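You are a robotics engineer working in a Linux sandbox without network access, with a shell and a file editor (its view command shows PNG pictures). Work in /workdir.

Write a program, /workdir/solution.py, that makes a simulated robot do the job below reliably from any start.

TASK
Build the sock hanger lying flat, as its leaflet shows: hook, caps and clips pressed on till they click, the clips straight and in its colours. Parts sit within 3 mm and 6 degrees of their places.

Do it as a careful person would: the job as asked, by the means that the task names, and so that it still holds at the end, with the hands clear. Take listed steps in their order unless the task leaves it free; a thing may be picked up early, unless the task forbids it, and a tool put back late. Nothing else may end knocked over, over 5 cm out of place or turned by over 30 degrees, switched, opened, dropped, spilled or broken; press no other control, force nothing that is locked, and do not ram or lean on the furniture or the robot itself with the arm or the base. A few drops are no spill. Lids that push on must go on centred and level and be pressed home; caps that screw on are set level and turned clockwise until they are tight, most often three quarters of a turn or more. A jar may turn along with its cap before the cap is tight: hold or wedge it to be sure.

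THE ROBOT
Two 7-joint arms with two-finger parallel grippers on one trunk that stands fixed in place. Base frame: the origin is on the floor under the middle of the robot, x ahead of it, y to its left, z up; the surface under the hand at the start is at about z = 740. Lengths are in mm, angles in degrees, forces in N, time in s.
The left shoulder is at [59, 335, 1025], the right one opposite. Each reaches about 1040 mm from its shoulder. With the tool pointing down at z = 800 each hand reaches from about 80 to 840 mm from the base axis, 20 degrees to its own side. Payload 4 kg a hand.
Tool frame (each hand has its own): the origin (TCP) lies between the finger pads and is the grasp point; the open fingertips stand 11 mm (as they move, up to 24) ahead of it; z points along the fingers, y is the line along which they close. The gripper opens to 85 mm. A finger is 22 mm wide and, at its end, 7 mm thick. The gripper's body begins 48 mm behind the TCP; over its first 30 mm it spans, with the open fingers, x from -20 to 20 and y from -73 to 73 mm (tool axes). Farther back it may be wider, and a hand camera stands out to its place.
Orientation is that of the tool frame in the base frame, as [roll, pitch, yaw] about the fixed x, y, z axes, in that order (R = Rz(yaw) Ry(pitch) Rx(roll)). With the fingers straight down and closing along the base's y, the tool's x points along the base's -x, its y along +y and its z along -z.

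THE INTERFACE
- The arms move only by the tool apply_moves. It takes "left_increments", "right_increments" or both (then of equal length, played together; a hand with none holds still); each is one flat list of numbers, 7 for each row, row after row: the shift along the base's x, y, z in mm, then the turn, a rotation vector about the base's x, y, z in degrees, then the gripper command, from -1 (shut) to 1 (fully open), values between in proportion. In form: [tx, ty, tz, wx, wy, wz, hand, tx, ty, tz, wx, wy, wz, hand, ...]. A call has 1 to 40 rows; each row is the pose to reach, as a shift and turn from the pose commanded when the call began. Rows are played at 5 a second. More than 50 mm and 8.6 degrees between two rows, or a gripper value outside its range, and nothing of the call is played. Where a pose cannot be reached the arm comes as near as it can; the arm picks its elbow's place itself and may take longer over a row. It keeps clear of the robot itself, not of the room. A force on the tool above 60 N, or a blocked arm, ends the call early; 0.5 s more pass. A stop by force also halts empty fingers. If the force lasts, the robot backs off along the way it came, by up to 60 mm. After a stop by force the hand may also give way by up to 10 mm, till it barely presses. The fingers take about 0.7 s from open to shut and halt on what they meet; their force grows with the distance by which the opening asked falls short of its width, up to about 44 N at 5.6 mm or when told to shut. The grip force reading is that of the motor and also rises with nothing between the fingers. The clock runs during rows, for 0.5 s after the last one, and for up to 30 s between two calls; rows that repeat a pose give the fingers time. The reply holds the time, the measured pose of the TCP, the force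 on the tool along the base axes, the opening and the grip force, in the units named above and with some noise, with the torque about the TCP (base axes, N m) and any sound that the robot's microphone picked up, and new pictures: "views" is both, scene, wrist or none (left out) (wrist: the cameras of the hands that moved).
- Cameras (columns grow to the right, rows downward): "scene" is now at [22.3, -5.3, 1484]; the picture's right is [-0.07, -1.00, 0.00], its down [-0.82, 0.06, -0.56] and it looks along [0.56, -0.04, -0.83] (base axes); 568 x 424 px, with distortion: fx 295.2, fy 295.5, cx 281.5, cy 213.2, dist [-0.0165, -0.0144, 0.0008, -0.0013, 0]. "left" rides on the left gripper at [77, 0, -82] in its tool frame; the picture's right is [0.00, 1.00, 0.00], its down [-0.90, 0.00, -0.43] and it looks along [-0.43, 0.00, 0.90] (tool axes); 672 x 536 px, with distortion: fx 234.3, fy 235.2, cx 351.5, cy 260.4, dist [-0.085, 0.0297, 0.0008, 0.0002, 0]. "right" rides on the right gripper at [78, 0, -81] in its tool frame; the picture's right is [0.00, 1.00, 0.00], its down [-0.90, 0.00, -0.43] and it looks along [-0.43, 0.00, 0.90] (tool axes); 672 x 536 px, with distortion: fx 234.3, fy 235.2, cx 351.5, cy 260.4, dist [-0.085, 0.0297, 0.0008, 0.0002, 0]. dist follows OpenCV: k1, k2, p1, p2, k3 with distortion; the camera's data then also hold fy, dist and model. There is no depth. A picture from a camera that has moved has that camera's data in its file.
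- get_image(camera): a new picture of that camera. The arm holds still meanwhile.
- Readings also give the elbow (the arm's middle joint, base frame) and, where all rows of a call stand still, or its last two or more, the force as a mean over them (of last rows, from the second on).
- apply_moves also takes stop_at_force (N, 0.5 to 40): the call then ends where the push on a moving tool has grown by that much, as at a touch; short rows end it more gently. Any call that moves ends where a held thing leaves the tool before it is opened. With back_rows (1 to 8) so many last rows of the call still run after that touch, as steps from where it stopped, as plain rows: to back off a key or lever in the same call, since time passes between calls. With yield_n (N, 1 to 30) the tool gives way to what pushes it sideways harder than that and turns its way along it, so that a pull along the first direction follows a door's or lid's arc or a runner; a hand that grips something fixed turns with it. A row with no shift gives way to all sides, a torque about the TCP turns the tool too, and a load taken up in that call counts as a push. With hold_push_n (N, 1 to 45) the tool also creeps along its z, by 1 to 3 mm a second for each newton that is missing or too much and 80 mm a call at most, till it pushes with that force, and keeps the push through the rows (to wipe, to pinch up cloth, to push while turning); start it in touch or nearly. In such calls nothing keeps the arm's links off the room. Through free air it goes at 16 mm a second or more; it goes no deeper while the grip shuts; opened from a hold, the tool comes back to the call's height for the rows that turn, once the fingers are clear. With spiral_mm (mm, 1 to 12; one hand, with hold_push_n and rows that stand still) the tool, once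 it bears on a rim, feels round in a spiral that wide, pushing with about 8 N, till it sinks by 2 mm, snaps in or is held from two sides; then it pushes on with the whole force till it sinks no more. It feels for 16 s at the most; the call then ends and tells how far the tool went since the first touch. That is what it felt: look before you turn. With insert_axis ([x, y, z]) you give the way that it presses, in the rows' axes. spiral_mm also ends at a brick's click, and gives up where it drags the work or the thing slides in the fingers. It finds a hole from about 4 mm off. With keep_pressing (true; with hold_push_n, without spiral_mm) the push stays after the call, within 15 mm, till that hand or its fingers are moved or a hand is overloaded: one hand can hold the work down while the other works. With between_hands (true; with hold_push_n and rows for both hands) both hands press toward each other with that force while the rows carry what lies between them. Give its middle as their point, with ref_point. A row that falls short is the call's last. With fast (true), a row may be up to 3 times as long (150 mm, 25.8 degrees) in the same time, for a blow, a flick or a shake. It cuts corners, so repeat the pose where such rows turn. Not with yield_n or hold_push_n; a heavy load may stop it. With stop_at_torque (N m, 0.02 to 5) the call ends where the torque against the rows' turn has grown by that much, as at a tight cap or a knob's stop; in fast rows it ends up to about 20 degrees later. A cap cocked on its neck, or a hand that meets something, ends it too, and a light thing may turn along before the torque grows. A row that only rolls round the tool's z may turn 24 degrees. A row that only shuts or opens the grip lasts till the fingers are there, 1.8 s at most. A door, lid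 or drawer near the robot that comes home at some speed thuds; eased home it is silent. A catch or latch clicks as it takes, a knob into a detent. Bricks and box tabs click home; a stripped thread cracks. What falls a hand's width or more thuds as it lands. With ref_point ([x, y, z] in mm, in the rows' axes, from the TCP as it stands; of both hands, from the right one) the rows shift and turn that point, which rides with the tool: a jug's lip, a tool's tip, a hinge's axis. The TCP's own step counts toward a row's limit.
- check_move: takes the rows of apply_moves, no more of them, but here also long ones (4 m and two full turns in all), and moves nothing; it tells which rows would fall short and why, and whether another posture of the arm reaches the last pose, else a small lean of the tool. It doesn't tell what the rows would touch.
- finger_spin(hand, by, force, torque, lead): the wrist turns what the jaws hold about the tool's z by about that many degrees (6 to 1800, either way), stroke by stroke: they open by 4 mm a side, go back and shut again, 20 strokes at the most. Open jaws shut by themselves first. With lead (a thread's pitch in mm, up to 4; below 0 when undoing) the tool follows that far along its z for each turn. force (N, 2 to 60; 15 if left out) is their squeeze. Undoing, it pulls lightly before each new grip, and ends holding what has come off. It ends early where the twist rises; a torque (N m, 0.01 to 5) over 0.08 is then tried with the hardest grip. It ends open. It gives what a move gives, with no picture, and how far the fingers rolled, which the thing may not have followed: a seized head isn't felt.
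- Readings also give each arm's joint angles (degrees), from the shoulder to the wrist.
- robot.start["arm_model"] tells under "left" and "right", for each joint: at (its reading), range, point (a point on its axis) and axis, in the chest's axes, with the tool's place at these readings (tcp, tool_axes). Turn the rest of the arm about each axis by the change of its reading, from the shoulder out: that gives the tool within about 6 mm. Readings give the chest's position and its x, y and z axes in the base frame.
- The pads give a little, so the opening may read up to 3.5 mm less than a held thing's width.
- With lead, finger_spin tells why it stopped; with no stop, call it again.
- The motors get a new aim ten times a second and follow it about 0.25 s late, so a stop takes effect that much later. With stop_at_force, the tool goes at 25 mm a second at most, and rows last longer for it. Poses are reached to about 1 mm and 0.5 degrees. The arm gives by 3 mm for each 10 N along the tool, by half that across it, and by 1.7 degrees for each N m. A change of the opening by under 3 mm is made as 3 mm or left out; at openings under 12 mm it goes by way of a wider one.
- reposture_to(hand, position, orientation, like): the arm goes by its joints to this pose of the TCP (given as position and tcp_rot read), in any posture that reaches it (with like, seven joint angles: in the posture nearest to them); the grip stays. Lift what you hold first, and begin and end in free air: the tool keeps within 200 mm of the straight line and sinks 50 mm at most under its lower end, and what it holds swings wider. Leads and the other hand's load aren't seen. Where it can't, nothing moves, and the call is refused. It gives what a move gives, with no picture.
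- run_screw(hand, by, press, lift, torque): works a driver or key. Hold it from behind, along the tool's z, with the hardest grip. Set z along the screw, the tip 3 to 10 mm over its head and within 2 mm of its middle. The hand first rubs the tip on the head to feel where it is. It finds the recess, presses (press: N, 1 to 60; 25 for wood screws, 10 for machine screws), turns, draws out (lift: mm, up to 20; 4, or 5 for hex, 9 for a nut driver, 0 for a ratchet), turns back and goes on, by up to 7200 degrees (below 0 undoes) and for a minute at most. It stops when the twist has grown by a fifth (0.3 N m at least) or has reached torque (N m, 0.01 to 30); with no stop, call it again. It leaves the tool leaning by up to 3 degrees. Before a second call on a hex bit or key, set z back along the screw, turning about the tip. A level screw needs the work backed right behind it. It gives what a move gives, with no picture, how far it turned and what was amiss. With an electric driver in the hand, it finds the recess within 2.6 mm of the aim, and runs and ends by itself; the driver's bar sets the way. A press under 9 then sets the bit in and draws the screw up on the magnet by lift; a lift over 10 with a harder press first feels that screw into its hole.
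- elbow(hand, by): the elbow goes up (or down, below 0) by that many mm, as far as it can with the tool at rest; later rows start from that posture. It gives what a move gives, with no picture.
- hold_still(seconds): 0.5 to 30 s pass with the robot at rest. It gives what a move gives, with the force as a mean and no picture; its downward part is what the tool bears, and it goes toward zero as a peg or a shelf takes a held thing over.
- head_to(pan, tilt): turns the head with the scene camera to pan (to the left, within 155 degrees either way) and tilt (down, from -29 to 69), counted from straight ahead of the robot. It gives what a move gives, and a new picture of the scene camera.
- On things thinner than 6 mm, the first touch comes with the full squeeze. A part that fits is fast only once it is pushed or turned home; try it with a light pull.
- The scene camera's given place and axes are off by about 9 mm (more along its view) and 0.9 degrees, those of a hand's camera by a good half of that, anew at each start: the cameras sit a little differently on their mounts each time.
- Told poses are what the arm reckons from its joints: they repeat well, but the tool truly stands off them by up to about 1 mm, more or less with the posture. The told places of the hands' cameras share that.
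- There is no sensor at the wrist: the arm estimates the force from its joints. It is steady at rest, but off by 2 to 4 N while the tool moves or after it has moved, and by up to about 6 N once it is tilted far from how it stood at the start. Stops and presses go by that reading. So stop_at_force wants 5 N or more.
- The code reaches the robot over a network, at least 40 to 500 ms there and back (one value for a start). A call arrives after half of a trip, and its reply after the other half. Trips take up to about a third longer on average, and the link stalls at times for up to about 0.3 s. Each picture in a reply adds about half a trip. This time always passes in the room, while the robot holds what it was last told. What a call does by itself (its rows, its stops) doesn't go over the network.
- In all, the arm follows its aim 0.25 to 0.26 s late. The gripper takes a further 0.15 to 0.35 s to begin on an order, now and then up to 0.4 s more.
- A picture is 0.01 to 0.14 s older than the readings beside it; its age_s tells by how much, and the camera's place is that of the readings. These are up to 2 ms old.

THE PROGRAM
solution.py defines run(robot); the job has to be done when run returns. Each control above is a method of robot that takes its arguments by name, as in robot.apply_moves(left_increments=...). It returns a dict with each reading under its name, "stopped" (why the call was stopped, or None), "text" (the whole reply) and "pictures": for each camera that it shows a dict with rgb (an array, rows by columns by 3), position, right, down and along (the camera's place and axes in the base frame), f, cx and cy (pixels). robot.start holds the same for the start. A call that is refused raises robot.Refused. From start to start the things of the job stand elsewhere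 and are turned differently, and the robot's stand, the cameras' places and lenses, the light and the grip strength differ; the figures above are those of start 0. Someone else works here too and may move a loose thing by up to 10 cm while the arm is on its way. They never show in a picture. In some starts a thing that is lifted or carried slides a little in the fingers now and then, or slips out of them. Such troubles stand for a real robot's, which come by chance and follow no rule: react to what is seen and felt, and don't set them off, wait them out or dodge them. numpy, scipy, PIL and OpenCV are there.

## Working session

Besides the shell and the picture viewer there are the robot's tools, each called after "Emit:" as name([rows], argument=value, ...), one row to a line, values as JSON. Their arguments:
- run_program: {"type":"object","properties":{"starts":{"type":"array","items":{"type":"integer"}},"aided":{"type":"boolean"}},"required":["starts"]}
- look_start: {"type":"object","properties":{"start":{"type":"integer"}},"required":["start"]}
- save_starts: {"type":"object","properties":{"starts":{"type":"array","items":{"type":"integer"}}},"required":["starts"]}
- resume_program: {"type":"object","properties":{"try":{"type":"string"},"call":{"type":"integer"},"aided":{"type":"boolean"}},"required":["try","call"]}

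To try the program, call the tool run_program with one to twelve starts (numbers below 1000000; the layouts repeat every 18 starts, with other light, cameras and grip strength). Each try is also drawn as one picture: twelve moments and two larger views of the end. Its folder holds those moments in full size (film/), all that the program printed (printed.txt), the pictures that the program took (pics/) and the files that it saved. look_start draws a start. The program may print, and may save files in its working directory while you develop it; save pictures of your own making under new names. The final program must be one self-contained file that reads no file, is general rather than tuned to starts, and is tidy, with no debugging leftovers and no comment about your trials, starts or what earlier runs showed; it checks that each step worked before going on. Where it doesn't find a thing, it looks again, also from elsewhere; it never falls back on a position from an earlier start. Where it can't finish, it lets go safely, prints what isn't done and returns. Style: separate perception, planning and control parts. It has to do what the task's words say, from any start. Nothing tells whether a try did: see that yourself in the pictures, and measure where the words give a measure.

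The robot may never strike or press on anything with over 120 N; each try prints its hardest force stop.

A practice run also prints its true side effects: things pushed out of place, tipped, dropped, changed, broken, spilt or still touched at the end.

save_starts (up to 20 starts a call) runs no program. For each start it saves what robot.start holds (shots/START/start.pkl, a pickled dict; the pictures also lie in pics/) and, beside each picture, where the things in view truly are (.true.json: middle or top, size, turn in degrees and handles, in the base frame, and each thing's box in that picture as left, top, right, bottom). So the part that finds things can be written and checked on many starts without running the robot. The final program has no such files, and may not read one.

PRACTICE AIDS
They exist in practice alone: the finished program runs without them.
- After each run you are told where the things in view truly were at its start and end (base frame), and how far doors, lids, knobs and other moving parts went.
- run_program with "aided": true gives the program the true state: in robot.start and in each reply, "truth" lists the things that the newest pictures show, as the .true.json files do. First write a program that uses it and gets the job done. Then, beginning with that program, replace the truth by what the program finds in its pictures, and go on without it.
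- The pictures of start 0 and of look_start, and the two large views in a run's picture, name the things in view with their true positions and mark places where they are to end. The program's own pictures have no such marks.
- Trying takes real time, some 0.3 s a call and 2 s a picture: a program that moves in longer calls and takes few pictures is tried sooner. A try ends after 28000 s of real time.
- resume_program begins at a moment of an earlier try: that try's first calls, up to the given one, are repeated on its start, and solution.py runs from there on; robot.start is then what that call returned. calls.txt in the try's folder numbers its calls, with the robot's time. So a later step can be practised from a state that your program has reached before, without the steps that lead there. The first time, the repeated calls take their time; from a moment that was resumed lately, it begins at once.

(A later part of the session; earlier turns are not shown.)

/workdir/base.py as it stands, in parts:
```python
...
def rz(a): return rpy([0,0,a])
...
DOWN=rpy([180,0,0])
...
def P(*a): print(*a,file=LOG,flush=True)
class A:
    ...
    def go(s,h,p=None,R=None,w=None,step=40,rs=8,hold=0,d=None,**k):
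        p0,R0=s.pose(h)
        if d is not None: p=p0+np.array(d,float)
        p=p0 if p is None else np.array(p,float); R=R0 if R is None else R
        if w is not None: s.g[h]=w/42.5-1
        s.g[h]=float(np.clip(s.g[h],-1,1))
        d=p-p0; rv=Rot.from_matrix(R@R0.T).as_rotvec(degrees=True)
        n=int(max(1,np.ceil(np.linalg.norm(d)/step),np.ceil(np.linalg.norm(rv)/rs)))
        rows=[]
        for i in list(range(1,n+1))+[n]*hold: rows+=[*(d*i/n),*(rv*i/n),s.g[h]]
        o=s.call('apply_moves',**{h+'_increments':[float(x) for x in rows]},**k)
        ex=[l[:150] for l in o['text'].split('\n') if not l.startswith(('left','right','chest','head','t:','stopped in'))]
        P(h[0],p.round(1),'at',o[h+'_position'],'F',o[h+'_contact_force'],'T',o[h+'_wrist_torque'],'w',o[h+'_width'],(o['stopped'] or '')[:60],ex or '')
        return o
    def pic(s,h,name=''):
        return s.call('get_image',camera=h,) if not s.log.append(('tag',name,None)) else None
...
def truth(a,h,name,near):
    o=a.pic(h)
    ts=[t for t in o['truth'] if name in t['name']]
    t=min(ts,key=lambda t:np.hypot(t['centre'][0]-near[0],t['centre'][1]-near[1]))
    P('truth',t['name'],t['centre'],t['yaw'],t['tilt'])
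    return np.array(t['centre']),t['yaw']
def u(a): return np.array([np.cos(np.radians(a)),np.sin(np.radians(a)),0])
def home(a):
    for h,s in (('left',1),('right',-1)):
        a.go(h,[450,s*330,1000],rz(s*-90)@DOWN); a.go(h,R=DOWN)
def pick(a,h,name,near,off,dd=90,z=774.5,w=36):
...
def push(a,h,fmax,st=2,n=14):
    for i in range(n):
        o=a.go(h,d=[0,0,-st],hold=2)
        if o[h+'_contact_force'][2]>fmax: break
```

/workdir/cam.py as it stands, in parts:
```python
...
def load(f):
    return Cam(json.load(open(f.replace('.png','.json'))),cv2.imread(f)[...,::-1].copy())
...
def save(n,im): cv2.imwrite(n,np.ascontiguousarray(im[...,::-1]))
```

```bash
cd /workdir; cat $(ls -d runs/* | tail -1)/log.txt | sed 's/  */ /g; s/stopped in row//; s/: the force on the tool.*ged//; s/ T \[[^]]*\]//' | grep -vE '(830|900|860|790|800|787)\. ?\] at' | tail -n +5 | cut -c1-330
```

```text
truth blue hanger clip [425.0, 160.0, 756.0] -135.0 0
truth blue hanger clip [425.0, 160.0, 756.0] -135.0 0
l [430.7 154.3 774.5] at [430.7, 153.4, 775.4] F [0.4, 0.3, 0.5] w 36.0 
l [430.7 153.4 775.4] at [431.1, 153.9, 775.3] F [-0.4, 1.1, 1.9] w 18.4 
truth white hanger frame [515.0, -15.0, 760.0] -90.0 0
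off 0 0
l [464. 101.7 772. ] at [463.9, 102.1, 783.1] F [-1.3, 0.8, 2.1] w 18.4  10 (left hand) 
off 1 0
l [465. 101.7 772. ] at [464.6, 102.1, 783.0] F [-2.0, 0.7, 2.9] w 18.4  9 (left hand) 
off -1 0
l [463. 101.7 772. ] at [463.5, 102.1, 783.5] F [-2.3, 0.3, 1.0] w 18.4  9 (left hand) 
off 0 1
l [464. 102.7 772. ] at [464.1, 102.7, 783.1] F [-1.0, 0.7, 2.1] w 18.4  9 (left hand) 
off 0 -1
l [464. 100.7 772. ] at [463.7, 100.5, 775.5] F [-1.7, 0.1, 1.0] w 18.4  16 (left hand) 
l [463.7 100.5 772.5] at [463.8, 100.3, 775.4] F [-3.2, 1.0, 6.8] w 18.4 
l [463.8 100.3 772.4] at [463.9, 100.3, 775.4] F [-4.4, 1.9, 13.0] w 18.4 
l [463.9 100.3 772.4] at [464.0, 100.2, 775.3] F [-6.2, 3.2, 19.1] w 18.4 
l [464. 100.2 772.3] at [464.0, 100.1, 775.3] F [-7.8, 4.3, 25.2] w 18.4 
l [464. 100.1 772.3] at [464.2, 100.1, 775.0] F [-8.4, 5.4, 31.1] w 18.4 
l [464.2 100.1 775. ] at [464.1, 99.8, 775.0] F [0.4, 0.3, 0.5] w 33.7 
l [464.1 99.8 815. ] at [463.5, 100.5, 800.3] F [-1.8, 0.7, 1.3] w 33.7 
truth blue hanger clip [456.0, 100.0, 756.0] -90.0 0
truth white hanger frame [515.0, -15.0, 760.0] -90.0 0
press
l [489.5 101.7 789. ] at [489.8, 101.4, 789.4] F [-1.2, 2.3, 1.8] w 7.7 
l [489.8 101.4 785.4] at [489.7, 101.6, 787.4] F [0.2, -0.4, 7.6] w 7.7 
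l [489.7 101.6 783.4] at [489.8, 101.6, 787.3] F [-1.8, 0.9, 15.3] w 7.7 
l [489.8 101.6 783.3] at [489.9, 101.4, 787.2] F [-3.8, 2.1, 22.9] w 8.0 
l [489.9 101.4 783.2] at [490.1, 101.2, 787.1] F [-5.2, 2.9, 28.6] w 8.0 
l [490.1 101.2 783.1] at [490.2, 101.1, 787.0] F [-6.1, 3.1, 35.7] w 8.3 
l [490.2 101.1 783. ] at [490.6, 100.9, 786.8] F [-8.3, 4.2, 43.1] w 8.3 
l [490.6 100.9 846.8] at [489.1, 102.4, 825.3] F [-2.3, -0.2, 1.2] w 7.7 
l [489.1 102.4 825.3] at [489.2, 102.3, 825.4] F [-2.3, -0.1, 1.1] w 36.4 
truth blue hanger clip [456.0, 101.0, 756.0] -89.0 0
truth red hanger clip [416.0, 38.0, 756.0] 10.0 0
truth red hanger clip [416.0, 38.0, 756.0] 10.0 0
l [414.6 45.9 774.5] at [415.0, 46.2, 774.2] F [-2.3, 0.5, 2.1] w 36.4 
l [415. 46.2 774.2] at [414.5, 46.4, 774.4] F [-0.5, 3.7, 1.7] w 18.4 
truth white hanger frame [515.0, -13.0, 760.0] -90.0 0
off 0 2.5
l [464. 59.5 772. ] at [464.8, 58.8, 782.3] F [-1.4, 1.6, 2.8] w 18.4  11 (left hand) 
off 0 2
l [464. 59. 772.] at [464.5, 59.8, 782.5] F [-1.1, 0.8, 1.9] w 18.4  12 (left hand) 
off 0 1.5
l [464. 58.5 772. ] at [464.3, 58.2, 782.4] F [-1.2, -0.3, 1.2] w 18.4  9 (left hand) 
off 0 1
l [464. 58. 772.] at [463.9, 57.9, 774.7] F [-1.2, 0.3, 1.0] w 18.4  16 (left hand) 
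l [463.9 57.9 774.7] at [464.0, 57.9, 774.7] F [-1.3, 0.2, 0.3] w 33.7 
l [464. 57.9 814.7] at [464.2, 57.6, 814.9] F [-0.9, 0.7, 1.4] w 33.7 
truth red hanger clip [456.0, 58.0, 756.0] -90.0 0
truth white hanger frame [515.0, -11.0, 760.0] -90.0 0
press
l [489.5 59. 789. ] at [488.8, 59.0, 789.6] F [-0.2, -0.3, 1.9] w 7.7 
l [488.8 59. 785.6] at [489.0, 58.6, 787.1] F [-1.6, 1.3, 6.9] w 7.7 
l [489. 58.6 783.1] at [489.1, 58.6, 787.0] F [-3.4, 2.6, 14.2] w 7.7 
l [489.1 58.6 783. ] at [489.2, 58.5, 786.9] F [-5.5, 3.8, 21.4] w 7.7 
l [489.2 58.5 782.9] at [489.3, 58.3, 786.8] F [-7.4, 5.3, 28.8] w 8.0 
l [489.3 58.3 782.8] at [489.7, 52.8, 791.1] F [-2.7, -0.7, 4.0] w 7.7  2 (left hand): the force on the tool passed i ['stops so far: 1, the hardest at 182 N']
l [489.7 52.8 787.1] at [489.6, 51.3, 791.1] F [-4.5, -0.6, 11.8] w 7.7 ['stops so far: 1, the hardest at 182 N']
l [489.6 51.3 787.1] at [489.6, 51.0, 791.1] F [-6.8, 0.4, 18.8] w 7.7 ['stops so far: 1, the hardest at 182 N']
l [489.6 51. 787.1] at [489.6, 50.6, 790.8] F [-8.6, 1.9, 26.3] w 7.7 ['stops so far: 1, the hardest at 182 N']
l [489.6 50.6 786.8] at [489.6, 50.5, 790.8] F [-10.8, 3.3, 33.4] w 7.7 ['stops so far: 1, the hardest at 182 N']
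l [489.6 50.5 786.8] at [489.6, 50.5, 790.7] F [-12.9, 3.6, 40.5] w 7.7 ['stops so far: 1, the hardest at 182 N']
l [489.6 50.5 850.7] at [489.6, 52.6, 829.6] F [-1.5, 1.6, 1.0] w 7.7 ['stops so far: 1, the hardest at 182 N']
l [489.6 52.6 829.6] at [489.8, 53.4, 829.9] F [-0.3, 1.6, -0.8] w 36.4 ['stops so far: 1, the hardest at 182 N']
truth red hanger clip [459.0, 59.0, 756.0] -88.0 0
truth yellow hanger clip [490.0, -242.0, 756.0] -25.0 0
truth yellow hanger clip [490.0, -242.0, 756.0] -25.0 0
l [ 493.4 -234.7 774.5] at [491.4, -230.5, 831.0] F [-0.7, 0.1, 0.2] w 36.4 ['stops so far: 1, the hardest at 182 N']
l [ 491.4 -230.5 831. ] at [491.4, -230.5, 830.9] F [-0.5, 0.1, 0.2] w 0.0 ['stops so far: 1, the hardest at 182 N']
truth white hanger frame [521.0, -8.0, 760.0] -88.0 0
off -2.5 0
l [466.7 13.4 772. ] at [466.8, 13.3, 773.0] F [-0.7, 1.2, 4.1] w 0.0 ['stops so far: 1, the hardest at 182 N']
l [466.8 13.3 770. ] at [466.8, 13.2, 773.0] F [-2.1, 2.5, 10.1] w 0.0 ['stops so far: 1, the hardest at 182 N']
l [466.8 13.2 770. ] at [466.9, 13.2, 772.9] F [-3.4, 3.8, 15.6] w 0.0 ['stops so far: 1, the hardest at 182 N']
l [466.9 13.2 769.9] at [466.9, 13.2, 772.9] F [-5.1, 5.1, 21.2] w 0.0 ['stops so far: 1, the hardest at 182 N']
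l [466.9 13.2 769.9] at [466.9, 13.2, 772.9] F [-6.6, 6.4, 26.7] w 0.0 ['stops so far: 1, the hardest at 182 N']
l [466.9 13.2 769.9] at [466.9, 13.2, 772.9] F [-8.0, 7.7, 32.5] w 0.0 ['stops so far: 1, the hardest at 182 N']
l [466.9 13.2 772.9] at [467.5, 13.3, 772.7] F [-2.2, 0.7, 2.0] w 34.0 ['stops so far: 1, the hardest at 182 N']
l [467.5 13.3 812.7] at [466.5, 13.0, 797.0] F [-1.1, 2.5, -0.4] w 34.0 ['stops so far: 1, the hardest at 182 N']
truth yellow hanger clip [490.0, -242.0, 756.0] -25.0 0
truth white hanger frame [521.0, -8.0, 760.0] -88.0 0
truth red hanger clip [449.0, 286.0, 756.0] -157.0 0
truth red hanger clip [449.0, 286.0, 756.0] -157.0 0
l [452.1 278.6 774.5] at [452.5, 278.8, 774.8] F [-0.2, -0.2, 2.1] w 36.7 ['stops so far: 1, the hardest at 182 N']
l [452.5 278.8 774.8] at [452.3, 278.7, 774.7] F [-0.3, -0.1, 2.0] w 18.4 ['stops so far: 1, the hardest at 182 N']
truth white hanger frame [521.0, -8.0, 760.0] -88.0 0
off 2 2
l [473.2 -31.1 788.2] at [474.1, -30.4, 787.0] F [-3.4, 0.7, 10.6] w 18.4 ['the left tool went since the first touch: [0.8, 0.7, -0.9]', 'stops so far: 1, the hardest at 182 N']
t: 180.2
left_position: [474.1, -30.4, 787.0]
left_tcp_rot: [179.6, 0.4, 2.9]
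left_contact_force: [-3.4, 0.7, 10.6]
left_mean force: [-1.03, 0.39, 8.87]
left_wrist_torque: [-0.07, -0.2, 0.26]
left_width: 18.4
left_grasp_force: 43.7
left_joint angles: [38.7, 48.4, -3.3, 83.1, 2.6, 48.6, -45.5]
left_elbow: [309.0, 137.8, 1304.1]
right_position: [449.4, -329.7, 1000.3]
right_tcp_rot: [179.7, 0.3, 0.0
l [474.1 -30.1 827.2] at [474.1, -28.2, 821.8] F [-2.0, 0.6, 0.3] w 33.7 ['stops so far: 1, the hardest at 182 N']
truth red hanger clip [466.0, -31.0, 770.0] -87.0 0
truth white hanger frame [521.0, -8.0, 760.0] -88.0 0
```

```bash
cd /workdir; python3 -c "
from cam import *
L=pickle.load(open('runs/008_start0/log.pkl','rb'))
ims=[]
for i,(n,k,o) in enumerate(L):
    if n=='get_image':
        c=o['pictures']['left']; ims.append((i,c['rgb'],c['position']))
    elif o and o['stopped'] and 'passed' in o['stopped']: print(i,o['stopped'])
print([(j,i,p[2]) for j,(i,_,p) in enumerate(ims)])
sel=[7,8,12,13,14,21,22,25,26,27]
ims=[cv2.resize(ims[i][1][150:350,250:450],None,fx=1.7,fy=1.7,interpolation=cv2.INTER_CUBIC) for i in sel]
save('v/a.png',np.vstack([np.hstack(ims[i:i+5]) for i in range(0,10,5)]))
print([o['text'][-600:] for n,k,o in L if o and 'spiral_mm' in k])
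"
```

```text
117 stopped in row 2 (left hand): the force on the tool passed its limit at 182 N (the readings are from after the stop); the commanded pose is now the measured one
[(0, 8, np.float64(980.8)), (1, 11, np.float64(911.4)), (2, 18, np.float64(940.9)), (3, 23, np.float64(865.5)), (4, 27, np.float64(865.5)), (5, 31, np.float64(865.2)), (6, 35, np.float64(865.4)), (7, 39, np.float64(857.1)), (8, 46, np.float64(857.7)), (9, 50, np.float64(882.6)), (10, 52, np.float64(882.6)), (11, 54, np.float64(882.6)), (12, 57, np.float64(881.5)), (13, 66, np.float64(869.1)), (14, 70, np.float64(907.8)), (15, 73, np.float64(981.6)), (16, 76, np.float64(911.8)), (17, 83, np.float64(941.4)), (18, 88, np.float64(865.1)), (19, 92, np.float64(864.9)), (20, 96, np.float64(864.5)), (21, 100, np.float64(856.7)), (22, 104, np.float64(897.0)), (23, 106, np.float64(896.9)), (24, 108, np.float64(896.7)), (25, 111, np.float64(881.4)), (26, 124, np.float64(875.2)), (27, 128, np.float64(913.4)), (28, 131, np.float64(982.3)), (29, 134, np.float64(912.3)), (30, 141, np.float64(942.3)), (31, 146, np.float64(855.4)), (32, 153, np.float64(854.8)), (33, 157, np.float64(879.1)), (34, 159, np.float64(879.0)), (35, 161, np.float64(878.9)), (36, 164, np.float64(982.5)), (37, 167, np.float64(911.7)), (38, 174, np.float64(941.1)), (39, 181, np.float64(903.6)), (40, 183, np.float64(903.5)), (41, 185, np.float64(903.4))]
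[".7, 1000.3]\nright_tcp_rot: [179.7, 0.3, 0.0]\nright_contact_force: [-2.4, 0.1, -0.1]\nright_mean force: [-2.43, 0.09, -0.11]\nright_wrist_torque: [0.05, -0.38, 0.04]\nright_width: 85.2\nright_grasp_force: 0.1\nright_joint angles: [-5.2, 14.3, -6.6, 98.9, 2.0, 67.2, -2.0]\nright_elbow: [162.0, -345.0, 1433.1]\nleft joints allow a turn about the tool's z of: [260.0, -170.0]\nthe left tool went since the first touch: [0.8, 0.7, -0.9]\nchest position: [-0.3, -0.2, 1024.8]\nchest axes: [[1.0, 0.0, 0.0002], [0.0, 1.0, 0.0], [-0.0002, 0.0, 1.0]]\nhead pan, tilt: [-3.8, 55.7]\nstops so far: 1, the hardest at 182 N"]
```

View /workdir/v/a.png

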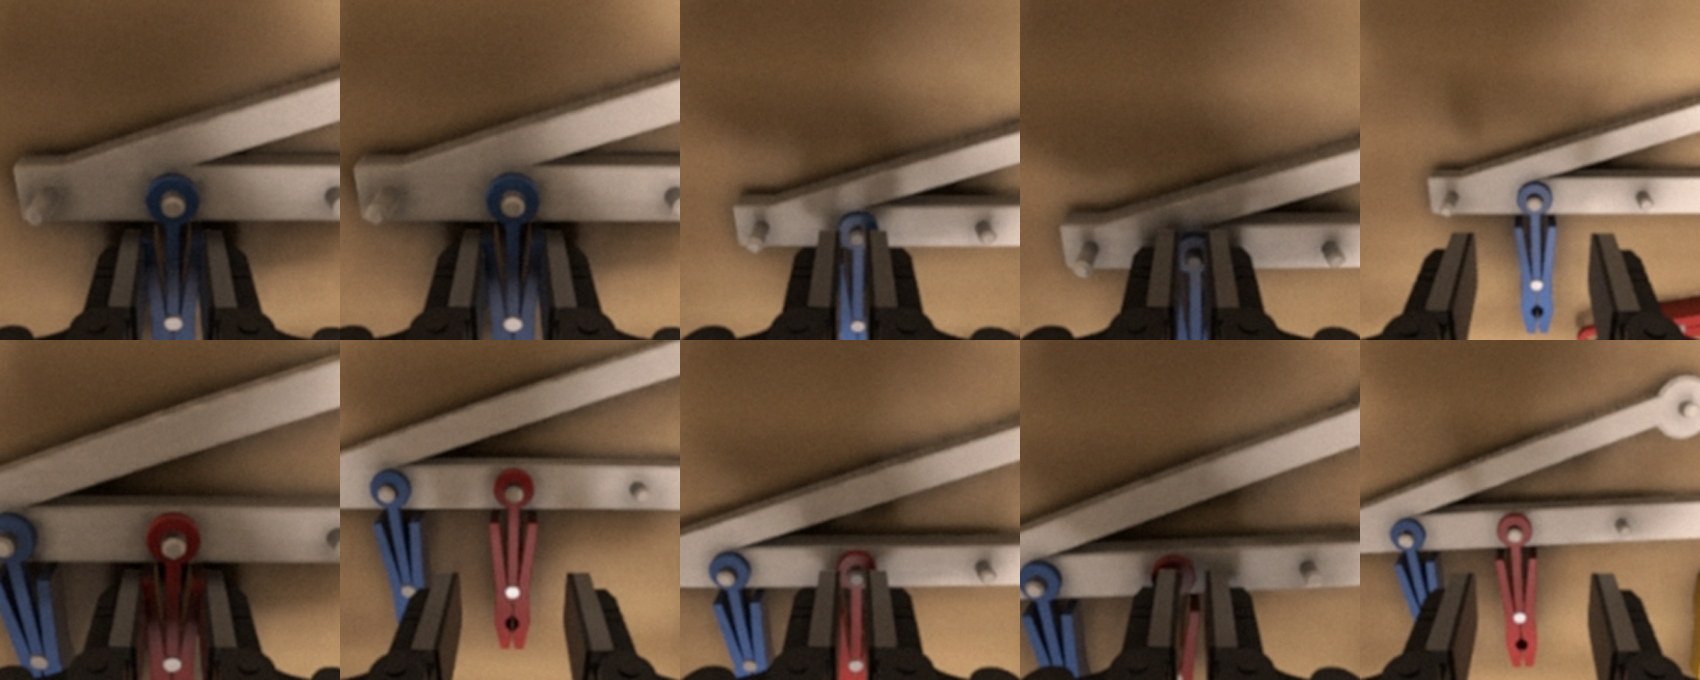

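```bash
cd /workdir; sed -i "s/'t:','stopped in'))/'t:','stopped in','stops so'))/" base.py; cat base.py > solution.py; cat >> solution.py <<'E'
def main(a):
    home(a)
    for h,name,near,off,eye,slot,turn in (('left','red',[449,286],8,33.5,(-25.5,116.67),0),('right','yellow',[490,-242],-10,33.5,(-25.5,-70),0),('right','hook',[631,-113],0,0,None,0)):
        if name=='hook':
            a.go(h,[600,-130,830],DOWN); a.pic(h); a.go(h,[600,-170,830],rz(40)@DOWN); a.pic(h)
            a.go(h,[631,-113,830],rz(-53-90)@DOWN); a.pic(h)
            break
        a.go(h,[near[0]-30,near[1],900],DOWN)
        pick(a,h,name,near,off)
        a.go(h,[470,slot[1],860],DOWN)
        c,yaw=truth(a,h,'frame',[515,-15]); d=yaw+90; R=rz(d)@DOWN
        pin=c+u(d)*slot[0]+u(d+90)*slot[1]
        p=pin-u(d)*(eye-off)
        a.go(h,[p[0],p[1],800],R)
        for dx,dy in [(0,0),(0,-1),(0,1),(1,0),(-1,0),(1,-1),(-1,-1),(1,1),(-1,1)]:
            P('off',dx,dy)
            q=p+u(d)*dx+u(d+90)*dy
            a.go(h,[q[0],q[1],787],R,step=5)
            o=a.go(h,[q[0],q[1],772],R,step=1,stop_at_force=8); a.pic(h)
            if o[h+'_position'][2]<782: break
        push(a,h,35,2.5); a.pic(h)
        a.go(h,d=[0,0,14]);a.go(h,d=[0,0,5]); truth(a,h,name,pin);truth(a,h,'frame',pin); a.go(h,d=[0,0,-15],stop_at_force=6);
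        a.go(h,w=34); a.go(h,d=[0,0,60],hold=1); a.pic(h)
        truth(a,h,name,pin)
        a.go(h,[450,330 if h=='left' else -330,1000],DOWN)
E
cat > lg <<'E'
#!/bin/bash
cat $(ls -d runs/* | tail -1)/log.txt | sed 's/  */ /g; s/stopped in row//; s/: the force on the tool ch.*ged//; s/ T \[[^]]*\]//' | grep -vE '(830|900|860|790|800|787|1000)\. ?\] at' | cut -c1-200
E
chmod +x lg
```

```text
(no output)
```

Emit:
run_program(starts=[0], aided=true)

```text
start 0: the program ran to its end; ended at 92 s after 74 calls; force stops 0; side effects: none; picture: runs/009_start0/film.png
truly, at the start (base frame, mm): white hanger frame middle [515.0, -15.0, 760.0], turned -90.0 degrees; teal hanger bar middle [329.0, -15.0, 760.0], turned -90.0 degrees; grey hanger link middle [610.0, 408.0, 755.0], turned -35.0 degrees; grey hanger link middle [555.0, -405.0, 755.0], turned -90.0 degrees; teal hanger hook middle [631.0, -113.0, 756.0], turned -53.0 degrees; black press cap middle [505.0, 447.0, 746.0], turned 147.0 degrees; black press cap middle [661.0, 118.0, 746.0], turned -161.0 degrees; black press cap middle [606.0, -205.0, 755.0], turned 31.0 degrees; black press cap middle [738.0, -378.0, 746.0], turned 84.0 degrees; red hanger clip middle [416.0, 39.0, 756.0], turned 10.0 degrees; yellow hanger clip middle [262.0, -233.0, 749.0], turned -78.0 degrees; blue hanger clip middle [425.0, 160.0, 756.0], turned -135.0 degrees; blue hanger clip middle [387.0, -307.0, 756.0], turned 175.0 degrees; yellow hanger clip middle [490.0, -242.0, 756.0], turned -25.0 degrees; red hanger clip middle [430.0, 360.0, 756.0], turned -90.0 degrees; blue hanger clip middle [301.0, -347.0, 756.0], turned 85.0 degrees
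truly, at the end (base frame, mm): white hanger frame middle [516.0, -15.0, 760.0], turned -89.0 degrees; teal hanger bar middle [330.0, -15.0, 760.0], turned -90.0 degrees; grey hanger link middle [610.0, 408.0, 755.0], turned -35.0 degrees; grey hanger link middle [555.0, -405.0, 755.0], turned -90.0 degrees; teal hanger hook middle [631.0, -113.0, 756.0], turned -53.0 degrees; black press cap middle [505.0, 447.0, 746.0], turned 147.0 degrees; black press cap middle [661.0, 118.0, 746.0], turned -161.0 degrees; black press cap middle [606.0, -205.0, 755.0], turned 31.0 degrees; red hanger clip middle [416.0, 39.0, 756.0], turned 10.0 degrees; yellow hanger clip middle [262.0, -233.0, 749.0], turned -78.0 degrees; blue hanger clip middle [425.0, 160.0, 756.0], turned -135.0 degrees; blue hanger clip middle [387.0, -307.0, 756.0], turned 175.0 degrees; yellow hanger clip middle [458.0, -83.0, 756.0], turned -91.0 degrees; red hanger clip middle [430.0, 360.0, 756.0], turned -90.0 degrees; blue hanger clip middle [301.0, -347.0, 756.0], turned 85.0 degrees; red hanger clip middle [456.0, 101.0, 757.0], turned -91.0 degrees
```

```bash
cd /workdir; ./lg
```

```text
l [ 449.3 330.4 1000.3] at [450.1, 329.2, 999.8] F [-0.9, 2.0, 0.9] w 85.2 
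r [ 449.6 -329.9 1000.3] at [450.2, -329.0, 999.6] F [-2.6, -0.3, 0.4] w 85.2 
truth red hanger clip [449.0, 286.0, 756.0] -157.0 0
truth red hanger clip [449.0, 286.0, 756.0] -157.0 0
l [452.1 278.6 774.5] at [452.8, 278.8, 775.0] F [-1.8, 0.1, 1.0] w 36.0 
l [452.8 278.8 775. ] at [452.7, 278.8, 775.4] F [-2.0, 0.0, 1.3] w 18.4 
truth white hanger frame [515.0, -15.0, 760.0] -90.0 0
off 0 0
l [464. 101.7 772. ] at [464.5, 101.4, 776.9] F [-0.9, 1.6, 2.9] w 18.4  15 (left hand) 
l [464.5 101.4 774.4] at [464.6, 101.3, 776.8] F [-1.7, 2.0, 6.1] w 18.4 
l [464.6 101.3 774.3] at [464.7, 101.1, 776.6] F [-3.5, 3.8, 11.4] w 18.4 
l [464.7 101.1 774.1] at [464.8, 101.0, 776.5] F [-4.7, 3.5, 14.6] w 18.4 
l [464.8 101. 774. ] at [465.3, 101.0, 776.1] F [-6.3, 4.5, 20.2] w 18.4 
l [465.3 101. 773.6] at [465.5, 100.9, 776.1] F [-7.1, 5.1, 24.1] w 18.4 
l [465.5 100.9 773.6] at [465.6, 100.7, 776.0] F [-8.2, 5.6, 28.2] w 18.4 
l [465.6 100.7 773.5] at [465.8, 100.6, 776.0] F [-9.4, 6.7, 34.4] w 18.4 
l [465.8 100.6 773.5] at [466.0, 100.3, 775.9] F [-9.1, 5.8, 37.4] w 18.4 
l [466. 100.3 789.9] at [466.1, 100.4, 776.2] F [-1.2, 1.9, 11.7] w 18.4 
l [466.1 100.4 781.2] at [465.0, 101.1, 776.7] F [-0.8, -0.2, 1.4] w 18.4 
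truth red hanger clip [456.0, 101.0, 757.0] -90.0 0
truth white hanger frame [516.0, -14.0, 761.0] -90.0 0
l [465. 101.1 761.7] at [464.9, 101.0, 776.8] F [-1.8, 1.1, 3.6] w 18.4  1 (left hand) 
l [464.9 101. 776.8] at [465.0, 100.9, 776.7] F [-1.5, 0.8, 2.0] w 33.7 
l [465. 100.9 836.7] at [464.5, 101.0, 836.7] F [-0.6, 0.0, 0.5] w 33.7 
truth red hanger clip [457.0, 101.0, 757.0] -90.0 1
truth yellow hanger clip [490.0, -242.0, 756.0] -25.0 0
truth yellow hanger clip [490.0, -242.0, 756.0] -25.0 0
r [ 485.8 -251.1 774.5] at [486.0, -251.6, 774.4] F [-2.1, -0.8, 1.8] w 36.0 
r [ 486. -251.6 774.4] at [485.9, -251.6, 774.5] F [-2.0, -0.8, 1.9] w 17.2 
truth white hanger frame [516.0, -14.0, 760.0] -90.0 0
off 0 0
r [447. -84. 772.] at [447.2, -83.5, 775.5] F [-5.0, 0.4, 7.4] w 17.2 
r [447.2 -83.5 773. ] at [447.3, -83.3, 775.1] F [-6.2, -0.8, 12.7] w 17.2 
r [447.3 -83.3 772.6] at [447.4, -83.3, 775.1] F [-7.3, -1.6, 17.3] w 17.2 
r [447.4 -83.3 772.6] at [447.5, -83.3, 775.1] F [-8.1, -0.8, 21.0] w 17.2 
r [447.5 -83.3 772.6] at [447.6, -83.2, 775.1] F [-9.5, -1.7, 27.1] w 17.2 
r [447.6 -83.2 772.6] at [447.7, -83.1, 775.0] F [-9.1, -2.5, 30.7] w 17.2 
r [447.7 -83.1 772.5] at [447.9, -82.8, 774.4] F [-10.5, -3.4, 35.9] w 17.2 ['heard: snap']
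r [447.9 -82.8 788.4] at [448.0, -82.8, 774.6] F [-3.1, 1.8, 6.2] w 17.2 
r [448. -82.8 779.6] at [447.0, -83.8, 775.6] F [-3.6, 2.1, -0.6] w 17.2 
truth yellow hanger clip [457.0, -84.0, 757.0] -91.0 1
truth white hanger frame [516.0, -15.0, 761.0] -89.0 0
r [447. -83.8 760.6] at [447.6, -83.4, 774.8] F [-3.8, 0.7, 1.3] w 17.2  1 (right hand) 
r [447.6 -83.4 774.8] at [447.3, -83.5, 774.6] F [-3.1, 1.3, -0.4] w 33.7 
r [447.3 -83.5 834.6] at [447.5, -83.1, 834.8] F [-1.8, 0.1, 0.0] w 33.7 
truth yellow hanger clip [458.0, -83.0, 756.0] -91.0 0
```

```bash
cd /workdir; df -h . | tail -1; du -sh runs; mkdir -p src; cat > kin_test.py <<'E'
import numpy as np,pickle
from scipy.spatial.transform import Rotation as Rot
def rpy(a): return Rot.from_euler('xyz',a,degrees=True).as_matrix()
def rot(a,t):
    K=np.array([[0,-a[2],a[1]],[a[2],0,-a[0]],[-a[1],a[0],0]]); return np.eye(3)+np.sin(t)*K+(1-np.cos(t))*K@K
class Kin:
    def __init__(s,st,h):
        m=st['arm_model'][h]; s.q0=np.radians(m['at']); s.pt=np.array(m['point'])+st['chest position']; s.ax=np.array(m['axis']); s.ax/=np.linalg.norm(s.ax,axis=1)[:,None]
        s.tcp=np.array(m['tcp'])+st['chest position']; s.T=np.array(m['tool_axes']).T
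    def fk(s,q):
        R=np.eye(3);t=np.zeros(3);P=[];A=[]
        for i in range(7):
            P.append(R@s.pt[i]+t);A.append(R@s.ax[i]); r=rot(s.ax[i],q[i]-s.q0[i]); t=t+R@(s.pt[i]-r@s.pt[i]); R=R@r
        return R@s.tcp+t,R@s.T,np.array(P),np.array(A)
    def follow(s,q,p,R):
        for i in range(4):
            p0,R0,P,A=s.fk(q); J=np.vstack([np.cross(A,p0-P).T/1000,A.T]); e=np.r_[(p-p0)/1000,Rot.from_matrix(R@R0.T).as_rotvec()]
            q=q+J.T@np.linalg.solve(J@J.T+1e-5*np.eye(6),e)
        return q
for run in ('005','008'):
  L=pickle.load(open(f'runs/{run}_start0/log.pkl','rb')); st=L[0][2]; last=st
  for n,k,o in L[1:]:
    if n!='apply_moves': continue
    h='left' if 'left_increments' in k else 'right'; K=Kin(st,h)
    q=np.radians(last[h+'_joint angles']); p0=np.array(last[h+'_position']);R0=rpy(last[h+'_tcp_rot'])
    for r in np.reshape(k[h+'_increments'],(-1,7)): q=K.follow(q,p0+r[:3],Rot.from_rotvec(r[3:6],degrees=True).as_matrix()@R0)
    d=np.degrees(q)-o[h+'_joint angles']
    fe=np.linalg.norm(K.fk(np.radians(o[h+'_joint angles']))[0]-o[h+'_position'])
    if abs(d).max()>2.5: print(run,h,np.round(last[h+'_joint angles']),np.round(o[h+'_joint angles']),d.round(),fe.round(1))
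    last=o
E
python3 kin_test.py; python3 -c "
import pickle
L=pickle.load(open('runs/005_start0/log.pkl','rb')); print(L[1][2])"
```

```text
/dev/vda        252G  1.8G   80G   3% /
342M	runs
005 left [ 55.  59.   5.  42.  11.  98. -52.] [  3.  32. -26. 104. -16.  37. -12.] [ 4. -1.  6.  1. -6.  1.  5.] 0.4
005 left [ 62.  28.  11. 106.  20.  35. -68.] [ 28.  64.  -9.  30.  -6. 107. -34.] [ 1. -0.  3. -0. -2.  0.  1.] 0.5
005 right [ 14.  53. -50.  66.  39.  77. 165.] [  11.   87. -116.   73.   94.  115.  175.] [ -1. -28.  52.   6. -42. -41.  48.] 0.6
005 right [  11.   87. -116.   73.   94.  115.  175.] [  11.   87. -116.   73.   94.  115.  175.] [ -5.   0.  -5.  13.  -6.   5. 122.] 0.2
005 right [  11.   87. -116.   73.   94.  115.  175.] [ -3.  61. -81.  82.  61.  87.  14.] [  6.  25. -37.   0.  29.  33. -10.] 0.2
005 right [ 36.  62. -46.  50.  49. 104. -70.] [  15.   39.  -56.  109.   64.   57. -104.] [ 2. -2.  4.  0. -2. -3.  2.] 0.2
008 left [ 23.  43.  -7.  97.   7.  40. -34.] [ 23.  39.  -7.  96.   6.  46. -33.] [-0. -2. -1. -1. -0.  3.  0.] 0.9
008 left [ 29.  44.  -7.  94.   8.  41. -39.] [ 28.  40.  -8.  92.   7.  47. -38.] [ 0. -2. -0. -1.  0.  3. -0.] 0.6
008 left [ 43.  34.  -8.  88.   6.  58. -52.] [  54.   69.    8.   27.   -8.   84. -114.] [ 0.  2.  0. -4.  0.  2. -1.] 0.5
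008 left [  54.   69.    8.   27.   -8.   84. -114.] [  54.   69.    8.   27.   -8.   84. -114.] [ 0.  3.  0.  0. -0. -3. -1.] 0.7
008 left [  54.   69.    8.   27.   -8.   84. -114.] [  54.   69.    8.   27.   -8.   84. -114.] [ 0.  4.  0.  1. -0. -5. -1.] 0.7
008 left [  54.   69.    8.   27.   -8.   84. -114.] [  54.   69.    8.   27.   -8.   84. -114.] [ 0.  2.  0. -4. -0.  2. -1.] 0.8
{'stopped': None, 'text': 'left hand would fall short: row 1, 2 (row 1: joint 4 at its end (1 is at the shoulder); short by 57.0 mm and 0.0 degrees; no clear posture reaches the last pose from here)', 'left hand would fall short': 'row 1, 2 (row 1: joint 4 at its end (1 is at the shoulder); short by 57.0 mm and 0.0 degrees; no clear posture reaches the last pose from here)', 'pictures': {}}
```

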